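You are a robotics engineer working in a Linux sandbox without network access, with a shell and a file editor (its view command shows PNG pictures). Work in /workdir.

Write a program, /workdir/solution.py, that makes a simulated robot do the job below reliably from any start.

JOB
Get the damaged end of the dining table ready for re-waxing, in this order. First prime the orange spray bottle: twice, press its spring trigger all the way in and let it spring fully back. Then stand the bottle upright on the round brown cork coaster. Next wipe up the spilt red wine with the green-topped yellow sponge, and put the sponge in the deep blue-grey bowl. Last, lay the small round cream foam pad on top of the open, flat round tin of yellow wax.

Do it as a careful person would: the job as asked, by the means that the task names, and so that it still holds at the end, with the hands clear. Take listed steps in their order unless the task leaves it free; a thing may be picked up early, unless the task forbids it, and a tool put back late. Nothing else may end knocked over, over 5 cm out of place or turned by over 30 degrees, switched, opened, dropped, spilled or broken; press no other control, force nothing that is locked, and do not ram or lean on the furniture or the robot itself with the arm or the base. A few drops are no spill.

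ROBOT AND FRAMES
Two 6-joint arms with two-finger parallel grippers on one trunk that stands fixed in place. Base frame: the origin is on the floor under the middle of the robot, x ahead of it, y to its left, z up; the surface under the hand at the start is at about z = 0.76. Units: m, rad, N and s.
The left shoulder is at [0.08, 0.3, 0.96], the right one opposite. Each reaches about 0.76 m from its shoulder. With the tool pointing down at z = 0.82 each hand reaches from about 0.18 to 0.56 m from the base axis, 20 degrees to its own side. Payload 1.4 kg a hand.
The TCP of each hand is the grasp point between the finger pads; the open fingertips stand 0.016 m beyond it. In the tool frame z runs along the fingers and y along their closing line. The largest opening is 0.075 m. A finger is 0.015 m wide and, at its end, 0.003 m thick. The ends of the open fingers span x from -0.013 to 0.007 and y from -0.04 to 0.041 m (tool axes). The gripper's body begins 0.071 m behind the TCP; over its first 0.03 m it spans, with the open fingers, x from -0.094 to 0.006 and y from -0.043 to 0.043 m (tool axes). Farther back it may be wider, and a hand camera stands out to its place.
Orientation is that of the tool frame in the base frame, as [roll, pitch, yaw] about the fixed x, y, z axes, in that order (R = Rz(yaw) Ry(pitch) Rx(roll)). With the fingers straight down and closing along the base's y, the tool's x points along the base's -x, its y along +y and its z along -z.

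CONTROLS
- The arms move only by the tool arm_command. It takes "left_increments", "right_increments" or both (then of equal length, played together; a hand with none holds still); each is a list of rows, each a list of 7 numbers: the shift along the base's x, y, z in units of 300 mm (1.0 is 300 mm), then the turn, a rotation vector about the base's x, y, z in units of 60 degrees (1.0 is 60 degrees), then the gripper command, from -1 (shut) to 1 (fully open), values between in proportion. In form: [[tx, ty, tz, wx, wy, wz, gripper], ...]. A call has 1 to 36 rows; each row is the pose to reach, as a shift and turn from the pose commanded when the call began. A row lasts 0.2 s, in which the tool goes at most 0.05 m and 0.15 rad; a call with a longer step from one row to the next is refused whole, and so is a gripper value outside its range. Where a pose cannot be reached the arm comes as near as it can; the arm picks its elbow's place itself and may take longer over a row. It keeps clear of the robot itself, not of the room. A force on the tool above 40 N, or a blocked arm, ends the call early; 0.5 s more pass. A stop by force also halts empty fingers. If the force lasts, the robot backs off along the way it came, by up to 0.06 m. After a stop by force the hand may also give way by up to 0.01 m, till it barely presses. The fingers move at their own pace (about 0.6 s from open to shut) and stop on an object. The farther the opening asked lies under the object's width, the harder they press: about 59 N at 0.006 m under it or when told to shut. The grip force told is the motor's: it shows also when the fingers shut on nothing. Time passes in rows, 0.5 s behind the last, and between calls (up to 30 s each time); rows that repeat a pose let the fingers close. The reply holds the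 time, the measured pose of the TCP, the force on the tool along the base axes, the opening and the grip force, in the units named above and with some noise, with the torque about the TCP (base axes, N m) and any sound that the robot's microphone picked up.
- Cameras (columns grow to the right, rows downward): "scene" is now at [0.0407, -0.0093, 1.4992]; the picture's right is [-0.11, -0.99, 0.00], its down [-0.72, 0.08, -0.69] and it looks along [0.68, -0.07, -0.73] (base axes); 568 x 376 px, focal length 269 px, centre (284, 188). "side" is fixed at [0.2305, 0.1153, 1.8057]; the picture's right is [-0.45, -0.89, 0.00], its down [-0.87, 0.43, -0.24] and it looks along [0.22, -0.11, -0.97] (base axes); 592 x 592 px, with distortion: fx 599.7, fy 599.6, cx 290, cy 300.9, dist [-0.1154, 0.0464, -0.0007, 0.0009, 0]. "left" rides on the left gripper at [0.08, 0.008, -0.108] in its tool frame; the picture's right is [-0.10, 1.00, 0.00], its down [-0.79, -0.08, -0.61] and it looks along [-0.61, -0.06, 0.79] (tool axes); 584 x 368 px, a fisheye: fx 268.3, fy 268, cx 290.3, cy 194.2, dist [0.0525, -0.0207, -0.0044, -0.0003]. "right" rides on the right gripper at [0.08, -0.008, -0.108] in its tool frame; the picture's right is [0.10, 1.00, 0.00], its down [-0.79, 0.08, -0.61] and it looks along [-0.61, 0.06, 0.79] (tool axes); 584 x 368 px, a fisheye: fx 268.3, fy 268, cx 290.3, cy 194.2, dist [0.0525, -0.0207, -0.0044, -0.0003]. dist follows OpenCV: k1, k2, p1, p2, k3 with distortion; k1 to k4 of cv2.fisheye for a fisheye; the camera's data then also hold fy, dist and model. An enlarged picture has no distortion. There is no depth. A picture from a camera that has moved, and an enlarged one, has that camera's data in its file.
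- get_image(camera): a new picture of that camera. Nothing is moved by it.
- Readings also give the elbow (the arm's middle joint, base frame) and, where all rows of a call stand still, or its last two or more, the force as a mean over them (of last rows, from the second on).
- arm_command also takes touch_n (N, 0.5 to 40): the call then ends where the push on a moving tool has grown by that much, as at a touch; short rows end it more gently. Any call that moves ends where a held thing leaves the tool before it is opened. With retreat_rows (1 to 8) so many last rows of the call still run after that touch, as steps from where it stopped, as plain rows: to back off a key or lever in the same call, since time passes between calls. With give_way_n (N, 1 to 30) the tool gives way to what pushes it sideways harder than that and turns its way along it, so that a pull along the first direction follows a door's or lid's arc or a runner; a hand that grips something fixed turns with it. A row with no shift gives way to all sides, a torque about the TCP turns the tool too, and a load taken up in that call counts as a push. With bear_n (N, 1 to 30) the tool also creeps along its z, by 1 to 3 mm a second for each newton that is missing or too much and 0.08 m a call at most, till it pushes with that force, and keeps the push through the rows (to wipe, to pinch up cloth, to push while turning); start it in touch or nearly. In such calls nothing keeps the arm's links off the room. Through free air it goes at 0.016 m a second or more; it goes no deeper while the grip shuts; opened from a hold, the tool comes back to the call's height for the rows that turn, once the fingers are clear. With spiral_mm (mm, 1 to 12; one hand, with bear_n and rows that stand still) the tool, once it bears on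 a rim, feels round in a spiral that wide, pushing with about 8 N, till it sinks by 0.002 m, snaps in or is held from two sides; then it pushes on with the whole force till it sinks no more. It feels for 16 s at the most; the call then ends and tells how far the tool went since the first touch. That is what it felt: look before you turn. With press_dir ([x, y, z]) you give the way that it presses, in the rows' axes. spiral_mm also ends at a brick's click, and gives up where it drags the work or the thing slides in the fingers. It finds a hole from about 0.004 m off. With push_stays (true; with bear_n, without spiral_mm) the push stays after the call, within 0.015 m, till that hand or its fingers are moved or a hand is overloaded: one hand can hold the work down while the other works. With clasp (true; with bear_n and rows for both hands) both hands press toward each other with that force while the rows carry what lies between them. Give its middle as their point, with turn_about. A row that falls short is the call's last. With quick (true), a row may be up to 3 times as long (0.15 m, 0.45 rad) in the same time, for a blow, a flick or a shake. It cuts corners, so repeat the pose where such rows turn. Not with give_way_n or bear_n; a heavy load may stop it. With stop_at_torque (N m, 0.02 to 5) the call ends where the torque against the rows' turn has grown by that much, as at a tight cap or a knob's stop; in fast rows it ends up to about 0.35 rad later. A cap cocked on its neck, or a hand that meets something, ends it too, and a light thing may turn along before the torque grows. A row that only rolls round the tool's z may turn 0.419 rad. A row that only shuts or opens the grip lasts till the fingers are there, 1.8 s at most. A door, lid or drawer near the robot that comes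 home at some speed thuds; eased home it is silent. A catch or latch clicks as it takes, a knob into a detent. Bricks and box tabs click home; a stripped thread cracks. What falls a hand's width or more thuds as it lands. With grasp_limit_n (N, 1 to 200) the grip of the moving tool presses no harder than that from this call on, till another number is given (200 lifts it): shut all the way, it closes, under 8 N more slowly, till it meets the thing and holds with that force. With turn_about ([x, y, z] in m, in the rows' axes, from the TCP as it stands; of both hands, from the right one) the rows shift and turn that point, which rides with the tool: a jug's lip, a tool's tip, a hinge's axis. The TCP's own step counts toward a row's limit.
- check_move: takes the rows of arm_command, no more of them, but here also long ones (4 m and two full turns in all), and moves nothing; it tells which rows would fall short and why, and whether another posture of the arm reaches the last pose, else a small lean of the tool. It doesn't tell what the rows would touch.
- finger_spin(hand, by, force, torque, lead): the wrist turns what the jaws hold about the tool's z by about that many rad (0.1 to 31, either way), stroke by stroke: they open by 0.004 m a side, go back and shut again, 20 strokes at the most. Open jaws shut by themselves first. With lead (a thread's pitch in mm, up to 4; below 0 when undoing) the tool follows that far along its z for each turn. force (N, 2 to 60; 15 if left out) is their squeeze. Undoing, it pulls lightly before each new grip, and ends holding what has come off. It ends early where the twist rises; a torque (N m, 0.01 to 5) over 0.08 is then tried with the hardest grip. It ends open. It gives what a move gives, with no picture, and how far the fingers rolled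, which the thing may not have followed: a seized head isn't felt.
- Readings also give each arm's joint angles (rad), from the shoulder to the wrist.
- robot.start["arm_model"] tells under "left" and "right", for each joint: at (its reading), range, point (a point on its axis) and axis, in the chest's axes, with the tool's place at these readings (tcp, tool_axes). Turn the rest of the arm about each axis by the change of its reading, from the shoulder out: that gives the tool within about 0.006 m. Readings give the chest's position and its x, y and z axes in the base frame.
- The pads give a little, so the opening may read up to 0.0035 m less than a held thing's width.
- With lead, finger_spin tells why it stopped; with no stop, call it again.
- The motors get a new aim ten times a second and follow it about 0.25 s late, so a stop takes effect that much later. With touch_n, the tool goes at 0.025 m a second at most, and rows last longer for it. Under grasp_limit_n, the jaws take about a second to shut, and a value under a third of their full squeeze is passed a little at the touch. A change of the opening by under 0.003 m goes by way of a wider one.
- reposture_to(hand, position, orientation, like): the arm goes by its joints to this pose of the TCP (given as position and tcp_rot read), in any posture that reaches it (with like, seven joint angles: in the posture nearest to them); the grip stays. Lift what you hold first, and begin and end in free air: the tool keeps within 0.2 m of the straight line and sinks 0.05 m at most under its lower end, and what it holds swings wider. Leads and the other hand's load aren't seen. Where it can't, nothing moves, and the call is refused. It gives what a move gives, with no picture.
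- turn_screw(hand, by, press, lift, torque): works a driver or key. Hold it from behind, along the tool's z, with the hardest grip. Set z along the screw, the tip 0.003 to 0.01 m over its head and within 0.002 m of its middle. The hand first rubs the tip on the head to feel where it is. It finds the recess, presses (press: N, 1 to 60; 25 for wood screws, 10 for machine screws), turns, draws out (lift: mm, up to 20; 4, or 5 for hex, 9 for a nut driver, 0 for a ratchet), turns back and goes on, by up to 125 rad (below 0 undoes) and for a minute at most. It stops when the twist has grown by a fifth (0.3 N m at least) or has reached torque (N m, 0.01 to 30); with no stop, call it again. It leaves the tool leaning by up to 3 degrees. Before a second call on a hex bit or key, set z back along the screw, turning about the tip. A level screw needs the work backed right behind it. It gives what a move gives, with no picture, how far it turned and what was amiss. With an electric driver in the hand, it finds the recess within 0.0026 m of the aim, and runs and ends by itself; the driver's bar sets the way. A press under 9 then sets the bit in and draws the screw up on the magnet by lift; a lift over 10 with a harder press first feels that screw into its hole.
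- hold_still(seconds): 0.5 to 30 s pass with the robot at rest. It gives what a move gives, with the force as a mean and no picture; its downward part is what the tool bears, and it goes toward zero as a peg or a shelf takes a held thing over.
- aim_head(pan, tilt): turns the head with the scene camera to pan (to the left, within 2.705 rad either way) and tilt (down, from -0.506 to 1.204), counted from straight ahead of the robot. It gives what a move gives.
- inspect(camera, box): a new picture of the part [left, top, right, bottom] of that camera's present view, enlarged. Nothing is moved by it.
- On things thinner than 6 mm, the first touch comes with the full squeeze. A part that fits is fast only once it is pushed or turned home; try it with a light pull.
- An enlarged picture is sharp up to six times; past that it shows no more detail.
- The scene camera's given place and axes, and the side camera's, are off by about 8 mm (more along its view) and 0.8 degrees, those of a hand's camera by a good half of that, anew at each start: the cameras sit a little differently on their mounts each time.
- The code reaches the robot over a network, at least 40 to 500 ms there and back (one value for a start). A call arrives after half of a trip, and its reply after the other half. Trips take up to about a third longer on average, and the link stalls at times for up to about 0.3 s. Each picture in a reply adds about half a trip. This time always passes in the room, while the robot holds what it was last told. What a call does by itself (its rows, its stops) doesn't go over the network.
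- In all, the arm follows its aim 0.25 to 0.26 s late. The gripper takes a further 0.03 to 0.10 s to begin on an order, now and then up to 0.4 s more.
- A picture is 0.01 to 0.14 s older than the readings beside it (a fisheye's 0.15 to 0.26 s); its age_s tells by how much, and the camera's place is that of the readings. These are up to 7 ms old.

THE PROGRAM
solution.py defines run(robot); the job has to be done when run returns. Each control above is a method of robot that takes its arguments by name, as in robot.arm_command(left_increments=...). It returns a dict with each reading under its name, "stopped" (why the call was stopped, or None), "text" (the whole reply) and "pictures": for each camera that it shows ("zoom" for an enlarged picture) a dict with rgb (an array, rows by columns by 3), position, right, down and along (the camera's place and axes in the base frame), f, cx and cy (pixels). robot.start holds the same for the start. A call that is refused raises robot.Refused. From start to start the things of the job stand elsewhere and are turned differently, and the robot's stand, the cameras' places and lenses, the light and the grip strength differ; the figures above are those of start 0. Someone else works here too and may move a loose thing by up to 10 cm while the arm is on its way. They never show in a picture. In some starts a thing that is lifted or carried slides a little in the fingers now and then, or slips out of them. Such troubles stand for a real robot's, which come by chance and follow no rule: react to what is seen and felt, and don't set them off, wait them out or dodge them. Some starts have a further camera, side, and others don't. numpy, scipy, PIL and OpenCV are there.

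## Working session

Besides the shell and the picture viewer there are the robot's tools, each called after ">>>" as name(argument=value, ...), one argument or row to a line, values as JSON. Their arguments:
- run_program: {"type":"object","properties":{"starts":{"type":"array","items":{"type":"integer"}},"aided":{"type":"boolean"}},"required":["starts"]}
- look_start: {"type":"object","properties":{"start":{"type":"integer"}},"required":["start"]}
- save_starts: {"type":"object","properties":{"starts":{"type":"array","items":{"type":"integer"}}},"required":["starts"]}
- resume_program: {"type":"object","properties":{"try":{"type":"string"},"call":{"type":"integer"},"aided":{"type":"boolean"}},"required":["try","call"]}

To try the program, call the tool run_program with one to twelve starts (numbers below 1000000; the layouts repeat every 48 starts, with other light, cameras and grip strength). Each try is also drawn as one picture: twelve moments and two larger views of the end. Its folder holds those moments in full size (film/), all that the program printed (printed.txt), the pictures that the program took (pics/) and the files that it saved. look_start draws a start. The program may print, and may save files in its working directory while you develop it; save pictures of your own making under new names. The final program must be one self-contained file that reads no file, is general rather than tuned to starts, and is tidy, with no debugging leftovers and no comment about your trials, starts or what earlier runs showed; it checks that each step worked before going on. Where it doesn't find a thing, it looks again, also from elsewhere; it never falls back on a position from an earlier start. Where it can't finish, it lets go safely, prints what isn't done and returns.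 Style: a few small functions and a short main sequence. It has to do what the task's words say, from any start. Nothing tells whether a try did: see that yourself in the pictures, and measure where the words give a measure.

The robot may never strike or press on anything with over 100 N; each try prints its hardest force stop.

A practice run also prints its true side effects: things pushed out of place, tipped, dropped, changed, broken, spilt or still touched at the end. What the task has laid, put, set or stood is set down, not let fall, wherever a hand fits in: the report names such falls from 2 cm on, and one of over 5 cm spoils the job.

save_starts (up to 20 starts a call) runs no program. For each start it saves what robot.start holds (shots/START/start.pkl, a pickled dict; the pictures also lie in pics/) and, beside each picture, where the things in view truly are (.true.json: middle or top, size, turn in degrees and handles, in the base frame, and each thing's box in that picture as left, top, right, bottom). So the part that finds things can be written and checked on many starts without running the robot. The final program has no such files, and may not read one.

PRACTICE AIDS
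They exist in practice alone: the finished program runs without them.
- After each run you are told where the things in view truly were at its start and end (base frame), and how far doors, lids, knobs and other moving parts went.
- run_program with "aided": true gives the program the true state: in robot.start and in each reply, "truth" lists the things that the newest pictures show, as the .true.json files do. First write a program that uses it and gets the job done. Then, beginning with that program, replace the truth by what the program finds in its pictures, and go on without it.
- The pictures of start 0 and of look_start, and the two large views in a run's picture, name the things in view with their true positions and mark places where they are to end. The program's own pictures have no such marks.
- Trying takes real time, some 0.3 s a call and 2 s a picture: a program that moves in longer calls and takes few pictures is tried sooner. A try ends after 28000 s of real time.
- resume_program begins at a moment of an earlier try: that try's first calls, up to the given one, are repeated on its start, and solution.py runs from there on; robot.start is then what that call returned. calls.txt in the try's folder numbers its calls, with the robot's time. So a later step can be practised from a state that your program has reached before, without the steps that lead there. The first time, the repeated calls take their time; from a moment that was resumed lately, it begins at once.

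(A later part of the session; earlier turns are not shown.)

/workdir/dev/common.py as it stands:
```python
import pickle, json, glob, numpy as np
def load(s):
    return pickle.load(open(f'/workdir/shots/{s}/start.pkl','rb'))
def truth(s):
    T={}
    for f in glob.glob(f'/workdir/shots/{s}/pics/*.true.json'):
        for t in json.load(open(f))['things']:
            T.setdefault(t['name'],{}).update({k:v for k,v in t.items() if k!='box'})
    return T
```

View /workdir/dev/m0.png

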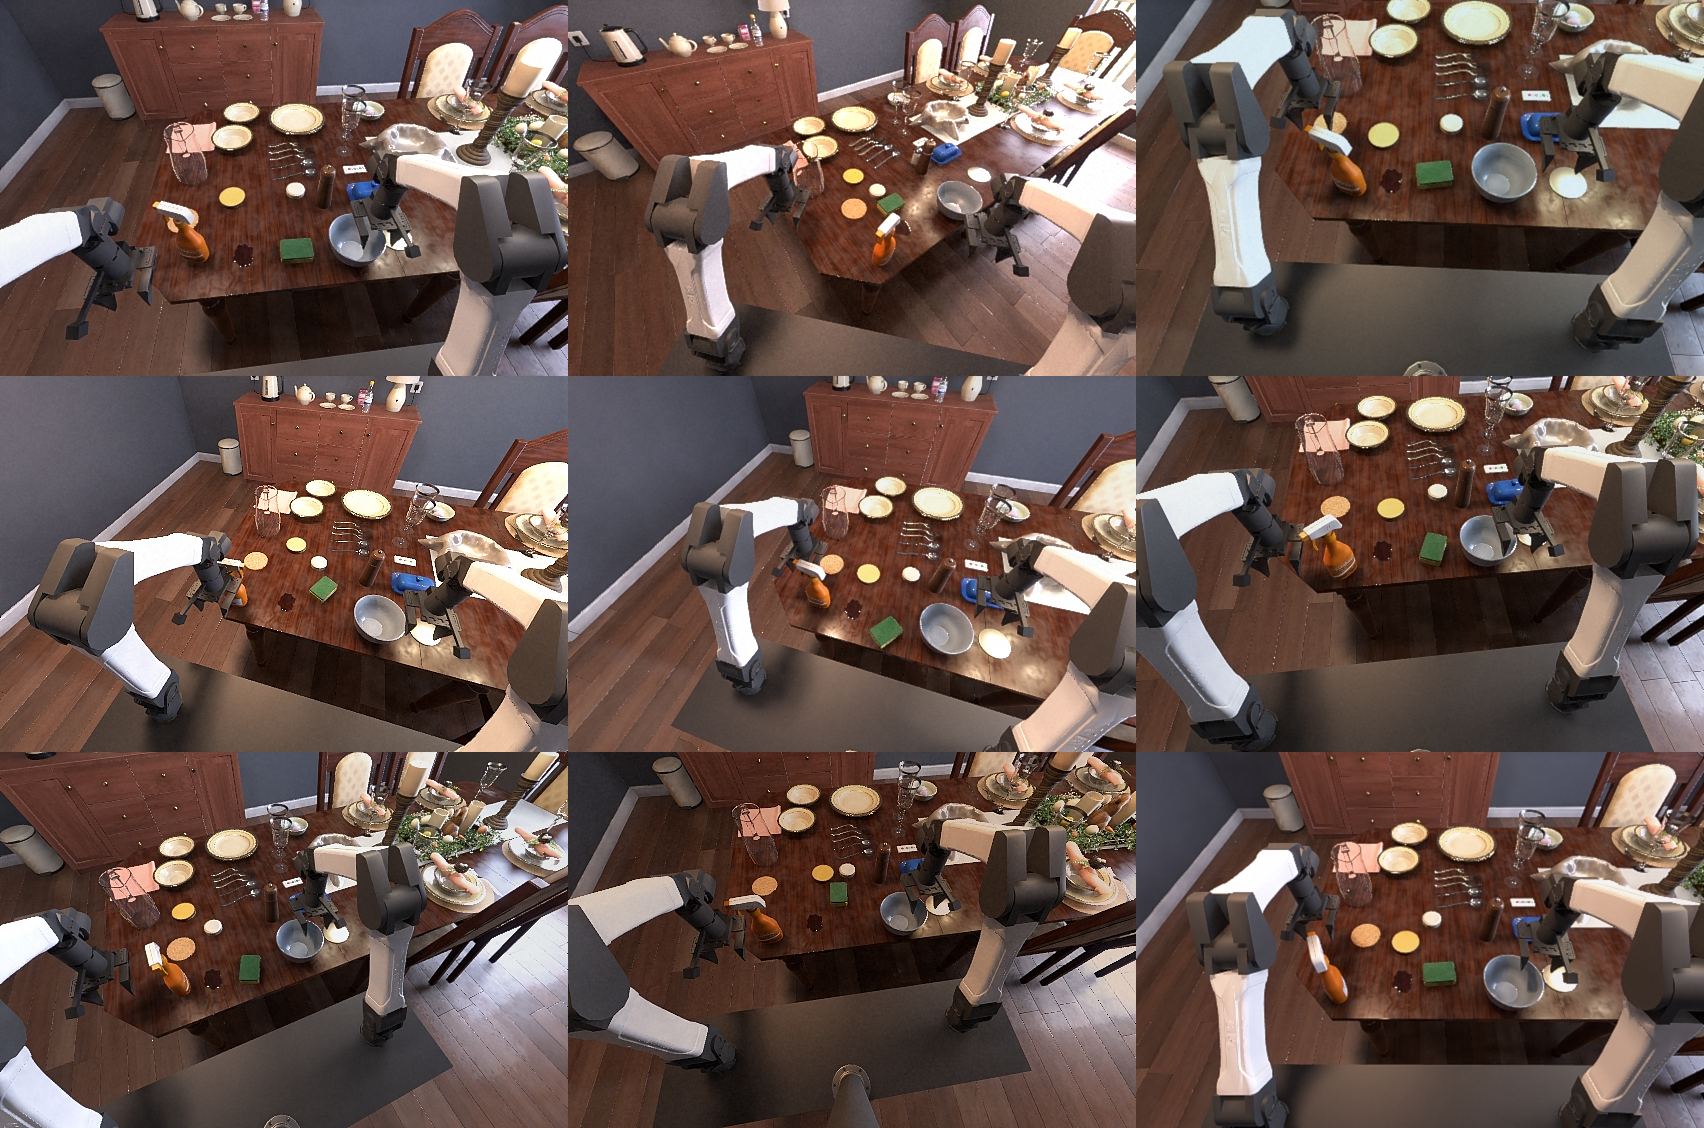

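View /workdir/dev/m1.png

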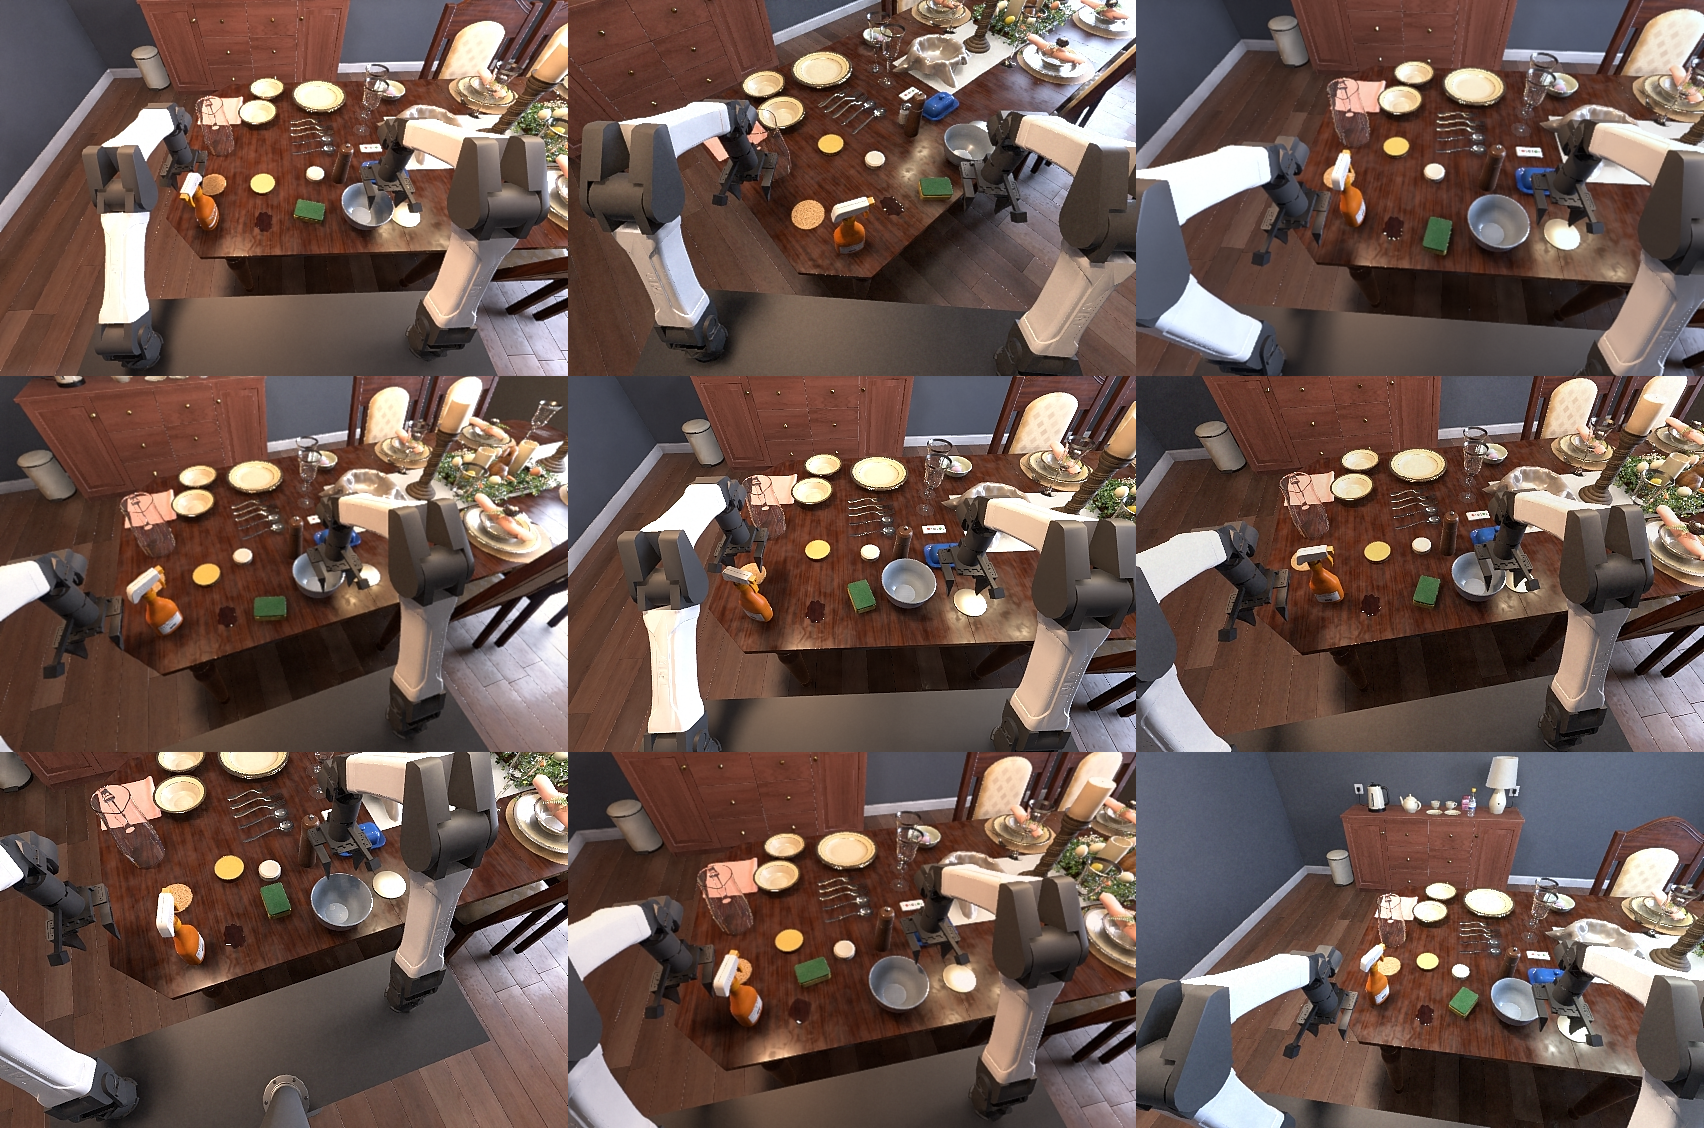

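>>> save_starts(
  starts=[20,21,22,23,24,25,26,27,28,29,30,31,32,33,34,35,36,37,38,39],
)

```text
shots/20: start.pkl, pics/000_scene.true.json, pics/000_right.true.json, pics/000_left.true.json, pics/000_side.true.json
shots/21: start.pkl, pics/000_scene.true.json, pics/000_right.true.json, pics/000_left.true.json, pics/000_side.true.json
shots/22: start.pkl, pics/000_scene.true.json, pics/000_right.true.json, pics/000_left.true.json, pics/000_side.true.json
shots/23: start.pkl, pics/000_scene.true.json, pics/000_right.true.json, pics/000_left.true.json, pics/000_side.true.json
shots/24: start.pkl, pics/000_scene.true.json, pics/000_right.true.json, pics/000_left.true.json, pics/000_side.true.json
shots/25: start.pkl, pics/000_scene.true.json, pics/000_right.true.json, pics/000_left.true.json, pics/000_side.true.json
shots/26: start.pkl, pics/000_scene.true.json, pics/000_right.true.json, pics/000_left.true.json, pics/000_side.true.json
shots/27: start.pkl, pics/000_scene.true.json, pics/000_right.true.json, pics/000_left.true.json, pics/000_side.true.json
shots/28: start.pkl, pics/000_scene.true.json, pics/000_right.true.json, pics/000_left.true.json, pics/000_side.true.json
shots/29: start.pkl, pics/000_scene.true.json, pics/000_right.true.json, pics/000_left.true.json, pics/000_side.true.json
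shots/30: start.pkl, pics/000_scene.true.json, pics/000_right.true.json, pics/000_left.true.json, pics/000_side.true.json
shots/31: start.pkl, pics/000_scene.true.json, pics/000_right.true.json, pics/000_left.true.json, pics/000_side.true.json
shots/32: start.pkl, pics/000_scene.true.json, pics/000_right.true.json, pics/000_left.true.json, pics/000_side.true.json
shots/33: start.pkl, pics/000_scene.true.json, pics/000_right.true.json, pics/000_left.true.json, pics/000_side.true.json
shots/34: start.pkl, pics/000_scene.true.json, pics/000_right.true.json, pics/000_left.true.json, pics/000_side.true.json
shots/35: start.pkl, pics/000_scene.true.json, pics/000_right.true.json, pics/000_left.true.json, pics/000_side.true.json
shots/36: start.pkl, pics/000_scene.true.json, pics/000_right.true.json, pics/000_left.true.json, pics/000_side.true.json
shots/37: start.pkl, pics/000_scene.true.json, pics/000_right.true.json, pics/000_left.true.json, pics/000_side.true.json
shots/38: start.pkl, pics/000_scene.true.json, pics/000_right.true.json, pics/000_left.true.json, pics/000_side.true.json
shots/39: start.pkl, pics/000_scene.true.json, pics/000_right.true.json, pics/000_left.true.json, pics/000_side.true.json
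```

>>> save_starts(
  starts=[40,41,42,43,44,45,46,47],
)

```text
shots/40: start.pkl, pics/000_scene.true.json, pics/000_right.true.json, pics/000_left.true.json, pics/000_side.true.json
shots/41: start.pkl, pics/000_scene.true.json, pics/000_right.true.json, pics/000_left.true.json, pics/000_side.true.json
shots/42: start.pkl, pics/000_scene.true.json, pics/000_right.true.json, pics/000_left.true.json, pics/000_side.true.json
shots/43: start.pkl, pics/000_scene.true.json, pics/000_right.true.json, pics/000_left.true.json, pics/000_side.true.json
shots/44: start.pkl, pics/000_scene.true.json, pics/000_right.true.json, pics/000_left.true.json, pics/000_side.true.json
shots/45: start.pkl, pics/000_scene.true.json, pics/000_right.true.json, pics/000_left.true.json, pics/000_side.true.json
shots/46: start.pkl, pics/000_scene.true.json, pics/000_right.true.json, pics/000_left.true.json, pics/000_side.true.json
shots/47: start.pkl, pics/000_scene.true.json, pics/000_right.true.json, pics/000_left.true.json, pics/000_side.true.json
```

```bash
cd /workdir; python3 -c "
import sys; sys.path.insert(0,'dev')
from common import *
for s in range(48):
    d=load(s); T=truth(s)
    g=lambda n:'%5.2f,%5.2f'%tuple(T[n]['centre'][:2]) if n in T and 'centre' in T[n] else '     -     '
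    c=np.array(T['sponge']['corners']); e=c[1]-c[0]; e2=c[2]-c[1]
    if np.linalg.norm(e2[:2])>np.linalg.norm(e[:2]): e=e2
    print('%2d'%s,'L',np.round(d['left_position'],2),'side' if 'side' in d['pictures'] else '    ','bot',g('small spray bottle'),'%4d'%T['small spray bottle']['yaw'],'co',g('coaster'),'sp',g('sponge'),'%3d'%(np.degrees(np.arctan2(e[1],e[0]))%180),'bowl',g('slop bowl'),'pad',g('round foam wax pad'),'tin',g('furniture wax tin'),'mill',g('pepper mill'),'jug',g('water jug'), T['small spray bottle']['foot_top_z'][0], np.round(d['right_position'],1))
"
```

```text
 0 L [0.31 0.3  0.88] side bot  0.49, 0.21 -111 co  0.62, 0.26 sp  0.46,-0.10  87 bowl  0.45,-0.27 pad  0.71,-0.13 tin  0.69, 0.10 mill  0.65,-0.22 jug      -      0.76 [ 0.4 -0.3  0.9]
 1 L [0.4  0.3  0.88] side bot  0.39,-0.02  -30 co  0.59, 0.11 sp  0.62,-0.04 132 bowl  0.66,-0.28 pad  0.69, 0.03 tin  0.75, 0.14 mill      -      jug  0.67, 0.33 0.76 [ 0.4 -0.3  0.9]
 2 L [0.5  0.3  0.89] side bot  0.40, 0.23 -111 co  0.61, 0.32 sp  0.43,-0.01  98 bowl  0.42,-0.18 pad  0.62,-0.05 tin  0.56, 0.15 mill  0.59,-0.17 jug  0.81, 0.31 0.76 [ 0.4 -0.3  0.9]
 3 L [0.3  0.3  0.89] side bot  0.42, 0.28   91 co  0.63, 0.29 sp  0.55,-0.01 149 bowl  0.45,-0.20 pad  0.68, 0.03 tin  0.76, 0.14 mill  0.65,-0.17 jug      -      0.76 [ 0.4 -0.3  0.9]
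 4 L [0.4  0.3  0.89] side bot  0.37, 0.25  -96 co  0.54, 0.26 sp  0.31,-0.02 139 bowl  0.35,-0.19 pad  0.57,-0.07 tin  0.53, 0.09 mill  0.55,-0.17 jug      -      0.76 [ 0.4 -0.3  0.9]
 5 L [0.4  0.3  0.88] side bot  0.46, 0.18  -51 co  0.72, 0.22 sp  0.50,-0.10 157 bowl  0.48,-0.25 pad  0.74,-0.14 tin  0.68, 0.03 mill  0.69,-0.22 jug      -      0.76 [ 0.4 -0.3  0.9]
 6 L [0.4  0.3  0.89] side bot  0.43, 0.16    7 co  0.58, 0.14 sp  0.40,-0.07 157 bowl  0.41,-0.25 pad  0.63, 0.01 tin  0.75, 0.10 mill  0.59,-0.22 jug      -      0.76 [ 0.4 -0.3  0.9]
 7 L [0.31 0.3  0.88] side bot  0.43, 0.23  -83 co  0.67, 0.25 sp  0.58,-0.04 174 bowl  0.42,-0.25 pad  0.70,-0.09 tin  0.69, 0.01 mill  0.65,-0.22 jug      -      0.76 [ 0.4 -0.3  0.9]
 8 L [0.5  0.3  0.89] side bot  0.39, 0.26 -157 co  0.60, 0.20 sp  0.44,-0.05  93 bowl  0.38,-0.25 pad  0.66,-0.03 tin  0.56, 0.06 mill  0.59,-0.22 jug  0.81, 0.26 0.76 [ 0.4 -0.3  0.9]
 9 L [0.5  0.3  0.86] side bot  0.42, 0.24   -7 co  0.58, 0.26 sp  0.44,-0.09  74 bowl  0.43,-0.27 pad  0.61,-0.13 tin  0.57, 0.07 mill  0.59,-0.22 jug  0.81, 0.26 0.76 [ 0.4 -0.3  0.9]
10 L [0.4  0.3  0.88] side bot  0.33, 0.03  110 co  0.42, 0.17 sp  0.53,-0.22  94 bowl  0.68,-0.33 pad  0.64,-0.03 tin  0.70, 0.13 mill  0.79,-0.16 jug  0.60, 0.33 0.76 [ 0.4 -0.3  0.9]
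11 L [0.3  0.3  0.89] side bot  0.46, 0.23  176 co  0.60, 0.31 sp  0.40,-0.02 169 bowl  0.42,-0.17 pad  0.63, 0.00 tin  0.73, 0.14 mill  0.59,-0.17 jug      -      0.76 [ 0.4 -0.3  0.9]
12 L [0.4  0.3  0.89] side bot  0.50, 0.17  125 co  0.67, 0.24 sp  0.45,-0.12  75 bowl  0.49,-0.29 pad  0.68,-0.09 tin  0.64, 0.05 mill  0.65,-0.27 jug      -      0.76 [ 0.4 -0.3  0.9]
13 L [0.5  0.3  0.89] side bot  0.41, 0.27   67 co  0.56, 0.34 sp  0.46,-0.03  16 bowl  0.47,-0.17 pad  0.64,-0.07 tin  0.66, 0.11 mill  0.59,-0.17 jug  0.81, 0.31 0.76 [ 0.4 -0.3  0.9]
14 L [0.4  0.3  0.89] side bot  0.52, 0.17   89 co  0.68, 0.27 sp  0.48,-0.12 154 bowl  0.48,-0.27 pad  0.67,-0.13 tin  0.67, 0.02 mill  0.65,-0.22 jug      -      0.76 [ 0.4 -0.3  0.9]
15 L [0.4  0.3  0.89] side bot  0.37, 0.12  165 co  0.54, 0.14 sp  0.43,-0.13   0 bowl  0.34,-0.28 pad  0.54,-0.15 tin  0.59,-0.03 mill  0.55,-0.27 jug      -      0.76 [ 0.4 -0.3  0.9]
16 L [0.4  0.3  0.89] side bot  0.40, 0.19  160 co  0.53, 0.25 sp  0.48, 0.01 100 bowl  0.36,-0.21 pad  0.54,-0.10 tin  0.61, 0.07 mill  0.55,-0.22 jug      -      0.76 [ 0.4 -0.3  0.9]
17 L [0.3  0.3  0.89] side bot  0.53, 0.23  152 co  0.67, 0.24 sp  0.52,-0.07 148 bowl  0.52,-0.23 pad  0.66,-0.06 tin  0.70, 0.08 mill  0.65,-0.22 jug      -      0.76 [ 0.4 -0.3  0.9]
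18 L [0.31 0.3  0.89] side bot  0.47, 0.23  133 co  0.60, 0.20 sp  0.47,-0.10 176 bowl  0.37,-0.24 pad  0.60, 0.07 tin  0.72, 0.03 mill  0.59,-0.22 jug      -      0.76 [ 0.4 -0.3  0.9]
19 L [0.5  0.3  0.89] side bot  0.43, 0.28  -69 co  0.67, 0.34 sp  0.40,-0.03 165 bowl  0.50,-0.19 pad  0.63,-0.03 tin  0.75, 0.11 mill  0.65,-0.17 jug  0.86, 0.31 0.76 [ 0.4 -0.3  0.9]
20 L [0.4  0.3  0.89] side bot  0.39, 0.21  -16 co  0.62, 0.28 sp  0.47,-0.06   6 bowl  0.49,-0.23 pad  0.67,-0.09 tin  0.68, 0.04 mill  0.65,-0.22 jug      -      0.76 [ 0.4 -0.3  0.9]
21 L [0.5  0.3  0.86] side bot  0.42, 0.23  -48 co  0.59, 0.25 sp  0.35,-0.04  88 bowl  0.36,-0.22 pad  0.60, 0.04 tin  0.72, 0.09 mill  0.59,-0.17 jug  0.81, 0.31 0.76 [ 0.4 -0.3  0.9]
22 L [0.4  0.3  0.89] side bot  0.25, 0.12 -131 co  0.44, 0.27 sp  0.48,-0.07  36 bowl  0.59,-0.19 pad  0.66, 0.08 tin  0.65, 0.26 mill  0.72,-0.02 jug  0.53, 0.47 0.76 [ 0.4 -0.3  0.9]
23 L [0.4  0.3  0.89] side bot  0.50, 0.17 -164 co  0.66, 0.27 sp  0.43,-0.07  58 bowl  0.51,-0.28 pad  0.70,-0.09 tin  0.64, 0.04 mill  0.65,-0.22 jug      -      0.76 [ 0.4 -0.3  0.9]
24 L [0.5  0.3  0.86] side bot  0.38, 0.23   67 co  0.53, 0.25 sp  0.31,-0.03 177 bowl  0.37,-0.17 pad  0.56,-0.06 tin  0.72, 0.08 mill  0.55,-0.17 jug  0.76, 0.31 0.76 [ 0.4 -0.3  0.9]
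25 L [0.31 0.3  0.89] side bot  0.45, 0.22   63 co  0.59, 0.16 sp  0.43,-0.08  40 bowl  0.40,-0.27 pad  0.61,-0.13 tin  0.72, 0.02 mill  0.59,-0.22 jug      -      0.76 [ 0.4 -0.3  0.9]
26 L [0.31 0.3  0.89] side bot  0.46, 0.21  -98 co  0.64, 0.23 sp  0.52,-0.10  15 bowl  0.43,-0.29 pad  0.70,-0.18 tin  0.61, 0.01 mill  0.65,-0.27 jug      -      0.76 [ 0.4 -0.3  0.9]
27 L [0.3  0.3  0.89] side bot  0.45, 0.21  105 co  0.58, 0.30 sp  0.37,-0.03 135 bowl  0.34,-0.20 pad  0.61,-0.09 tin  0.69, 0.13 mill  0.55,-0.17 jug      -      0.76 [ 0.4 -0.3  0.9]
28 L [0.28 0.58 0.89] side bot  0.52, 0.25  -83 co  0.63, 0.30 sp  0.48,-0.03  91 bowl  0.46,-0.18 pad  0.65, 0.01 tin  0.66, 0.15 mill  0.65,-0.17 jug      -      0.76 [ 0.4 -0.3  0.9]
29 L [0.4  0.3  0.87] side bot  0.41, 0.19   53 co  0.57, 0.11 sp  0.45,-0.07 153 bowl  0.43,-0.26 pad  0.60,-0.14 tin  0.61,-0.04 mill  0.59,-0.22 jug  0.81, 0.26 0.76 [ 0.4 -0.3  0.9]
30 L [0.3  0.3  0.89] side bot  0.44, 0.20   26 co  0.62, 0.27 sp  0.53,-0.08  19 bowl  0.38,-0.25 pad  0.72, 0.01 tin  0.59, 0.10 mill  0.59,-0.22 jug      -      0.76 [ 0.4 -0.3  0.9]
31 L [0.4  0.3  0.89] side bot  0.41, 0.20  -17 co  0.61, 0.29 sp  0.37,-0.06   1 bowl  0.37,-0.25 pad  0.60,-0.09 tin  0.66, 0.08 mill  0.59,-0.22 jug      -      0.76 [ 0.4 -0.3  0.9]
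32 L [0.39 0.3  0.89] side bot  0.35,-0.03  113 co  0.45, 0.21 sp  0.50,-0.21  33 bowl  0.61,-0.30 pad  0.66,-0.08 tin  0.73, 0.12 mill  0.79,-0.16 jug  0.60, 0.33 0.76 [ 0.4 -0.3  0.9]
33 L [0.4  0.3  0.89] side bot  0.41, 0.19  -84 co  0.66, 0.24 sp  0.40,-0.08   0 bowl  0.45,-0.29 pad  0.69,-0.10 tin  0.64, 0.03 mill  0.65,-0.27 jug      -      0.76 [ 0.4 -0.3  0.9]
34 L [0.4  0.3  0.89] side bot  0.56, 0.28 -127 co      -      sp  0.36, 0.02  71 bowl  0.27,-0.14 pad  0.48,-0.14 tin  0.57,-0.01 mill  0.41,-0.22 jug      -      0.76 [ 0.3 -0.3  0.9]
35 L [0.4  0.3  0.89] side bot  0.39, 0.21    4 co  0.60, 0.15 sp  0.59,-0.02 156 bowl  0.48,-0.19 pad  0.70,-0.08 tin  0.73, 0.15 mill  0.65,-0.17 jug      -      0.76 [ 0.4 -0.3  0.9]
36 L [0.4  0.3  0.89] side bot  0.43, 0.12 -159 co  0.62, 0.20 sp  0.43,-0.11 164 bowl  0.42,-0.28 pad  0.62,-0.14 tin  0.59,-0.01 mill  0.59,-0.27 jug      -      0.76 [ 0.4 -0.3  0.9]
37 L [0.5  0.3  0.89] side bot  0.41, 0.23  106 co  0.62, 0.25 sp  0.36,-0.08 157 bowl  0.40,-0.25 pad  0.64,-0.11 tin  0.67, 0.09 mill  0.59,-0.22 jug  0.81, 0.26 0.76 [ 0.4 -0.3  0.9]
38 L [0.4  0.3  0.89] side bot  0.34, 0.12  -79 co  0.61, 0.14 sp  0.48,-0.10   9 bowl  0.41,-0.28 pad  0.63,-0.14 tin  0.66, 0.00 mill  0.59,-0.27 jug  0.81, 0.21 0.76 [ 0.4 -0.3  0.9]
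39 L [0.4  0.3  0.89] side bot  0.39, 0.22  -43 co  0.63, 0.19 sp  0.36,-0.07  28 bowl  0.40,-0.24 pad  0.65,-0.10 tin  0.60, 0.06 mill  0.59,-0.22 jug      -      0.76 [ 0.4 -0.3  0.9]
40 L [0.4  0.3  0.88] side bot  0.35,-0.18  120 co  0.52,-0.31 sp  0.29,-0.44 147 bowl  0.07,-0.52 pad  0.40,-0.53 tin  0.44,-0.42 mill  0.23,-0.61 jug  0.72,-0.42 0.76 [ 0.4 -0.3  0.9]
41 L [0.4  0.3  0.89] side bot  0.20, 0.50  -14 co  0.33, 0.42 sp  0.33, 0.16 117 bowl  0.50, 0.05 pad  0.50, 0.29 tin  0.50, 0.51 mill  0.58, 0.19 jug  0.39, 0.69 0.76 [ 0.4 -0.3  0.9]
42 L [0.5  0.3  0.89] side bot  0.41, 0.26  176 co  0.60, 0.24 sp  0.37,-0.08  38 bowl  0.42,-0.25 pad  0.61,-0.10 tin  0.68, 0.09 mill  0.59,-0.22 jug  0.81, 0.26 0.76 [ 0.4 -0.3  0.9]
43 L [0.4  0.3  0.88] side bot  0.33, 0.22   94 co  0.62, 0.22 sp  0.45,-0.09  34 bowl  0.39,-0.26 pad  0.62,-0.04 tin  0.73, 0.08 mill  0.59,-0.22 jug      -      0.76 [ 0.4 -0.3  0.9]
44 L [0.5  0.3  0.89] side bot  0.37, 0.23   67 co  0.60, 0.20 sp  0.48,-0.06 114 bowl  0.38,-0.23 pad  0.63,-0.12 tin  0.75, 0.07 mill  0.59,-0.22 jug  0.81, 0.26 0.76 [ 0.4 -0.3  0.9]
45 L [0.4  0.3  0.88] side bot  0.38, 0.16   73 co  0.60, 0.22 sp  0.56,-0.10  30 bowl  0.45,-0.28 pad  0.71,-0.19 tin  0.61, 0.08 mill  0.65,-0.27 jug      -      0.76 [ 0.4 -0.3  0.9]
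46 L [0.31 0.3  0.88] side bot  0.43, 0.21  -46 co  0.56, 0.22 sp  0.40,-0.11   0 bowl  0.32,-0.28 pad  0.55,-0.14 tin  0.55, 0.05 mill  0.55,-0.27 jug      -      0.76 [ 0.4 -0.3  0.9]
47 L [0.31 0.3  0.89] side bot  0.49, 0.22   62 co  0.65, 0.26 sp  0.51,-0.06  93 bowl  0.49,-0.23 pad  0.64,-0.09 tin  0.69, 0.08 mill  0.65,-0.22 jug      -      0.76 [ 0.4 -0.3  0.9]
```

```bash
cd /workdir; python3 -c "
import sys; sys.path.insert(0,'dev')
from common import *
from PIL import Image
im=Image.new('RGB',(592*3,376*2+592))
for i,s in enumerate([22,28,32,34,40,41]):
    d=load(s); im.paste(Image.fromarray(d['pictures']['scene']['rgb']),(592*(i%3),376*(i//3)))
    if i>=3: im.paste(Image.fromarray(d['pictures']['side']['rgb']),(592*(i%3),376*2))
im.save(f'dev/m0.png')
"; cat > solution.py <<'E'
import numpy as np, pickle
def project(p, X):
    d=np.array(X)-p['position']
    z=d@p['along']
    return np.array([p['cx']+p['f']*(d@p['right'])/z, p['cy']+p['f']*(d@p['down'])/z])
def run(robot):
    print([a for a in dir(robot) if not a.startswith('_')])
    print(robot.start['truth'])
    T=robot.start['truth']
    T=T['things'] if isinstance(T,dict) else T
    b=[t for t in T if t['name']=='small spray bottle'][0]
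    p=robot.start['pictures']['scene']
    c=project(p,np.array(b['centre'])+[0,0,0.01])
    r=robot.inspect(camera='scene',box=[int(c[0]-60),int(c[1]-45),int(c[0]+60),int(c[1]+45)])
    print({k:v for k,v in r.items() if k not in('pictures','truth')})
    print({k:(v if k!='rgb' else v.shape) for k,v in r['pictures']['zoom'].items()})
    r=robot.inspect(camera='scene',box=[int(c[0]-45),int(c[1]-45),int(c[0]+45),int(c[1]+45)])
    print({k:(v if k!='rgb' else v.shape) for k,v in r['pictures']['zoom'].items()})
    rows=[[0,0,0.04*(i+1)/0.3,0,0,0,1] for i in range(6)]
    r=robot.check_move(left_increments=rows)
    print(r)
    r=robot.arm_command(left_increments=rows,right_increments=rows)
    print({k:v for k,v in r.items() if k not in('pictures','truth')}, list(r['pictures']))
    r=robot.get_image(camera='left')
    r=robot.inspect(camera='left',box=[100,100,484,368])
    print({k:(v if k!='rgb' else v.shape) for k,v in r['pictures']['zoom'].items()})
    r=robot.aim_head(pan=0,tilt=0.95)
    print({k:v for k,v in r.items() if k not in('pictures','truth')}, list(r['pictures']))
    r=robot.get_image(camera='scene')
    p=r['pictures']['scene']
    c=project(p,r['left_position'] if 'left_position' in r else [0.3,0.3,1.12])
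    r=robot.inspect(camera='scene',box=[0,60,200,300])
E
```

```text
(no output)
```

View /workdir/dev/m0.png

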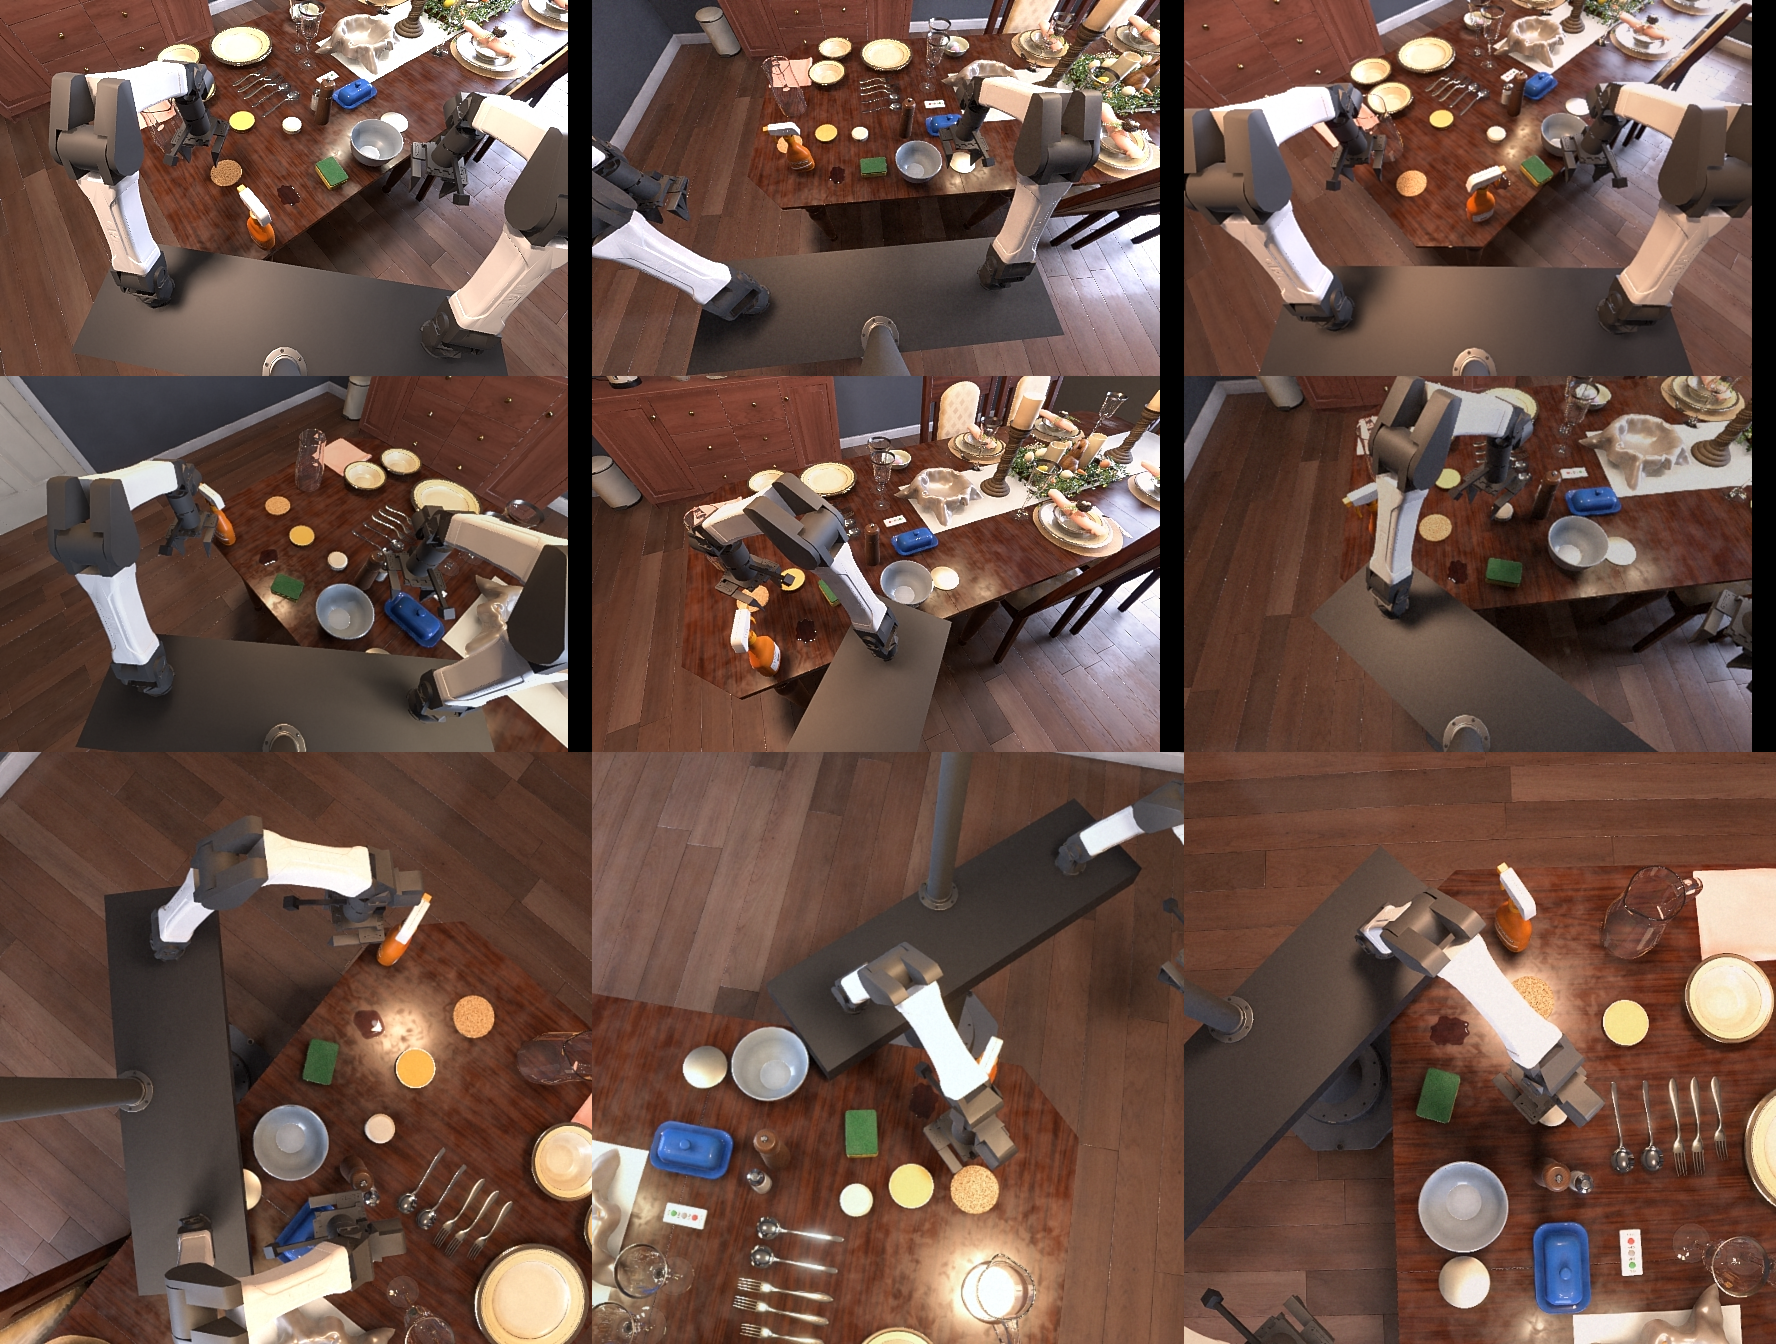

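>>> run_program(
  starts=[0],
  aided=true,
)

```text
start 0: the program ran to its end; ended at 4 s after 9 calls; force stops 0; side effects: sponge was laid on the spill, not wiped over it; picture: runs/004_start0/film.png
truly, at the start (base frame, m): small spray bottle trigger middle [0.501, 0.241, 0.94], turned to -0.0 degrees (shut 0.0, open 20.0); small spray bottle middle [0.49, 0.212, 0.872], turned -111.0 degrees; coaster top [0.619, 0.26, 0.766], turned -125.0 degrees; sponge middle [0.458, -0.098, 0.776]; slop bowl middle [0.447, -0.268, 0.803], turned -91.0 degrees; round foam wax pad middle [0.706, -0.13, 0.772]; furniture wax tin middle [0.695, 0.097, 0.771], turned -106.0 degrees; wax tin lid middle [0.48, -0.42, 0.764], turned 180.0 degrees; pepper mill middle [0.645, -0.22, 0.85], turned -180.0 degrees; butter dish lid middle [0.665, -0.4, 0.796], turned -90.0 degrees; butter dish middle [0.665, -0.4, 0.768], turned -90.0 degrees; salt shaker middle [0.705, -0.24, 0.804], turned -180.0 degrees; coaster middle [0.619, 0.26, 0.763], turned -125.0 degrees; remote off button middle [0.8, -0.358, 0.77], slid to -0.0 (shut 0.0, open 0.002); remote dim button middle [0.8, -0.381, 0.77], slid to -0.0 (shut 0.0, open 0.002); candle remote middle [0.8, -0.38, 0.764], turned -180.0 degrees
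truly, at the end (base frame, m): small spray bottle trigger middle [0.501, 0.241, 0.94], turned to -0.0 degrees (shut 0.0, open 20.0); small spray bottle middle [0.49, 0.212, 0.872], turned -111.0 degrees; coaster top [0.619, 0.26, 0.766], turned -125.0 degrees; sponge middle [0.458, -0.098, 0.776]; slop bowl middle [0.447, -0.268, 0.803], turned -91.0 degrees; round foam wax pad middle [0.706, -0.13, 0.772]; furniture wax tin middle [0.695, 0.097, 0.771], turned -106.0 degrees; wax tin lid middle [0.48, -0.42, 0.764], turned 180.0 degrees; pepper mill middle [0.645, -0.22, 0.85], turned -180.0 degrees; butter dish lid middle [0.665, -0.4, 0.796], turned -90.0 degrees; butter dish middle [0.665, -0.4, 0.768], turned -90.0 degrees; salt shaker middle [0.705, -0.24, 0.804], turned -180.0 degrees; coaster middle [0.619, 0.26, 0.763], turned -125.0 degrees
truly, parts that move: small spray bottle trigger turns from 0 (shut) to 20 (open) degrees: -0 at the start, -0 to -0 on the way, -0 at the end; remote off button slides from 0 (shut) to 2 (open) mm: -0 at the start, -0 to -0 on the way, -0 at the end; remote dim button slides from 0 (shut) to 2 (open) mm: -0 at the start, -0 to -0 on the way, -0 at the end
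ent': [0.0, -0.04, 0.02], 'right_finger_gap': 0.075, 'right_grasp_force': 0.0, 'right_joint angles': [0.002, 0.442, 0.0, 1.187, 1.532, 1.578, -0.005], 'right_elbow': [0.1932, -0.2999, 1.1989], 'right hand out of reach, approached as far as the arm can': 'row 4 (row 4: joint 4 at its end (1 is at the shoulder); short by 0.035 m and 0.0 rad)', "left joints allow a turn about the tool's z of": [2.094, -2.094], "right joints allow a turn about the tool's z of": [2.094, -2.094], 'chest position': [-0.0001, 0.0001, 0.9599], 'chest axes': [[1.0, 0.0, 0.0], [0.0, 1.0, 0.0], [0.0, 0.0, 1.0]], 'head pan, tilt': [-0.106, 0.813]} []
{'position': array([0.2255, 0.3083, 1.1399]), 'right': array([ 0.1019,  0.9947, -0.0077]), 'down': array([ 0.7826, -0.0754,  0.618 ]), 'along': array([ 0.6142, -0.069 , -0.7862]), 'f': 287.6, 'cx': 287.9, 'cy': 221.8, 'age_s': 0.241, 'rgb': (584, 584, 3)}
{'stopped': None, 'text': 'time_s: 3.7\nleft_position: [0.3057, 0.2991, 1.034]\nleft_tcp_rot: [-3.133, 0.007, 3.136]\nleft_contact_force: [-2.9, 0.3, -1.4]\nleft_moment: [-0.01, 0.01, -0.02]\nleft_finger_gap: 0.075\nleft_grasp_force: 0.1\nleft_joint angles: [-0.002, 0.08, 0.0, 1.525, 1.529, 1.562, -0.007]\nleft_elbow: [0.101, 0.3001, 1.223]\nright_position: [0.3923, -0.3006, 1.0054]\nright_tcp_rot: [-3.135, -0.018, -3.134]\nright_contact_force: [-2.9, -0.2, -2.9]\nright_moment: [0.0, -0.03, 0.0]\nright_finger_gap: 0.075\nright_grasp_force: 0.1\nright_joint angles: [0.003, 0.442, 0.0, 1.187, 1.532, 1.578, -0.005]\nright_elbow: [0.1932, -0.2999, 1.1989]\nchest position: [-0.0001, 0.0001, 0.9599]\nchest axes: [[1.0, 0.0, 0.0], [0.0, 1.0, 0.0], [0.0, 0.0, 1.0]]\nhead pan, tilt: [0.0, 0.951]', 'time_s': 3.7, 'left_position': [0.3057, 0.2991, 1.034], 'left_tcp_rot': [-3.133, 0.007, 3.136], 'left_contact_force':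 [-2.9, 0.3, -1.4], 'left_moment': [-0.01, 0.01, -0.02], 'left_finger_gap': 0.075, 'left_grasp_force': 0.1, 'left_joint angles': [-0.002, 0.08, 0.0, 1.525, 1.529, 1.562, -0.007], 'left_elbow': [0.101, 0.3001, 1.223], 'right_position': [0.3923, -0.3006, 1.0054], 'right_tcp_rot': [-3.135, -0.018, -3.134], 'right_contact_force': [-2.9, -0.2, -2.9], 'right_moment': [0.0, -0.03, 0.0], 'right_finger_gap': 0.075, 'right_grasp_force': 0.1, 'right_joint angles': [0.003, 0.442, 0.0, 1.187, 1.532, 1.578, -0.005], 'right_elbow': [0.1932, -0.2999, 1.1989], 'chest position': [-0.0001, 0.0001, 0.9599], 'chest axes': [[1.0, 0.0, 0.0], [0.0, 1.0, 0.0], [0.0, 0.0, 1.0]], 'head pan, tilt': [0.0, 0.951]} []
```

```bash
cd /workdir/runs/004_start0; ls . pics film; cat calls.txt; cut -c1-1500 printed.txt | sed -n '1p;3,7p'
```

```text
.:
calls.txt
film
film.png
pics
printed.txt
solution.py

film:
00_0s.png
01_0s.png
02_0s.png
03_4s.png
04_4s.png
05_4s.png
06_4s.png
07_4s.png
08_4s.png
09_4s.png
10_4s.png
11_4s.png

pics:
000_left.json
000_left.png
000_right.json
000_right.png
000_scene.json
000_scene.png
000_side.json
000_side.png
001_zoom.json
001_zoom.png
002_zoom.json
002_zoom.png
005_left.json
005_left.png
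006_zoom.json
006_zoom.png
008_scene.json
008_scene.png
009_zoom.json
009_zoom.png
1 0.1 s inspect
2 0.3 s inspect
3 0.6 s check_move
4 2.0 s arm_command
5 2.2 s get_image
6 2.4 s inspect
7 3.7 s aim_head
8 3.8 s get_image
9 4.0 s inspect
['Refused', 'start']
{'stopped': None, 'text': '4.18 times; it has an f, cx and cy of its own', '4.18 times; it has an f, cx and cy of its own': ''}
{'position': array([ 0.0407, -0.0093,  1.4992]), 'right': array([-0.1069, -0.9943,  0.    ]), 'down': array([-0.7226,  0.0777, -0.6869]), 'along': array([ 0.683 , -0.0734, -0.7267]), 'f': 1125.2, 'cx': 693.4, 'cy': 12.5, 'age_s': 0.051, 'rgb': (376, 568, 3)}
{'position': array([ 0.0407, -0.0093,  1.4992]), 'right': array([-0.1069, -0.9943,  0.    ]), 'down': array([-0.7226,  0.0777, -0.6869]), 'along': array([ 0.683 , -0.0734, -0.7267]), 'f': 1125.2, 'cx': 693.4, 'cy': 12.5, 'age_s': 0.037, 'rgb': (376, 568, 3)}
{'stopped': None, 'text': 'left hand would fall short: row 4, 5, 6 (row 4: joint 4 at its end (1 is at the shoulder); short by 0.011 m and 0.0 rad; no clear posture reaches the last pose from here; it does with the tool turned by [0.0, -0.524, 0.0] rad about the base axes)', 'left hand would fall short': 'row 4, 5, 6 (row 4: joint 4 at its end (1 is at the shoulder); short by 0.011 m and 0.0 rad; no clear posture reaches the last pose from here; it does with the tool turned by [0.0, -0.524, 0.0] rad about the base axes)', 'truth': [{'name': 'small spray bottle trigger', 'centre': [0.501, 0.241, 0.94], 'handles': [[0.504, 0.247, 0.935]], 'moves': 'turns', 'axis': [-0.93, 0.36, 0.0], 'pivot': [0.5, 0.237, 0.963], 'now': -0.0, 'shut_open': [0.0, 20.0]}, {'name': 'small spray bottle', 'centre': [0.49, 0.212, 0.872], 'size': [0.099, 0.052, 0.225], 'yaw': -111.0, 'tilt': 0, 'foot_top_z':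 [0.76, 0.985]}, {'name': 'coaster', 'top': [0.619, 0.26, 0.766], 'size': [0.08, 0.08], 'yaw': -125.0}, {'name': 'sponge', 'centre': [0.458, -0.098, 0.776], 'corners': [[0.486, -0.144, 0.763], [0.49, -0.054, 0.777], [0.43, -0.052, 0.763], [0.427, -0.142, 0.763]], 'top_z': 0.792}, {'name': 'slop bowl', 'centre': [0.447, -0.268, 0.803], 'size': [0.16, 0.156, 0.086], 'yaw': -91.0, 'tilt': 0, 'foot_top_z': [0.76, 0.846]}, {'name': 'round foam wax pad', 'centre': [0.706, -0.13, 0.772], 'corners': [[0.685, -0.155, 0.772], [0.731, -0.151, 0.772], [0.727, -0.105, 0.772], [0.681, -0.109, 0.772]], 'top_z': 0.
{'stopped': None, 'text': "time_s: 2.0\nleft_position: [0.3055, 0.2996, 1.034]\nleft_tcp_rot: [-3.133, 0.007, 3.138]\nleft_contact_force: [-4.1, -0.4, -3.2]\nleft_moment: [0.01, -0.09, 0.06]\nleft_finger_gap: 0.075\nleft_grasp_force: 0.1\nleft_joint angles: [-0.003, 0.08, 0.0, 1.525, 1.529, 1.562, -0.007]\nleft_elbow: [0.101, 0.3001, 1.223]\nleft hand out of reach, approached as far as the arm can: row 4 (row 4: joint 4 at its end (1 is at the shoulder); short by 0.011 m and 0.0 rad)\nright_position: [0.3922, -0.3006, 1.0053]\nright_tcp_rot: [-3.135, -0.019, -3.135]\nright_contact_force: [-5.9, -1.0, -3.4]\nright_moment: [0.0, -0.04, 0.02]\nright_finger_gap: 0.075\nright_grasp_force: 0.0\nright_joint angles: [0.002, 0.442, 0.0, 1.187, 1.532, 1.578, -0.005]\nright_elbow: [0.1932, -0.2999, 1.1989]\nright hand out of reach, approached as far as the arm can: row 4 (row 4: joint 4 at its end (1 is at the shoulder); short by 0.035 m and 0.0 rad)\nleft joints allow a turn about the tool's z of: [2.094, -2.094]\nright joints allow a turn about the tool's z of: [2.094, -2.094]\nchest position: [-0.0001, 0.0001, 0.9599]\nchest axes: [[1.0, 0.0, 0.0], [0.0, 1.0, 0.0], [0.0, 0.0, 1.0]]\nhead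 pan, tilt: [-0.106, 0.813]", 'time_s': 2.0, 'left_position': [0.3055, 0.2996, 1.034], 'left_tcp_rot': [-3.133, 0.007, 3.138], 'left_contact_force': [-4.1, -0.4, -3.2], 'left_moment': [0.01, -0.09, 0.06], 'left_finger_gap': 0.075, 'left_grasp_force': 0.1, 'left_joint angles': [-0.003, 0.08, 0.0, 1.525
```

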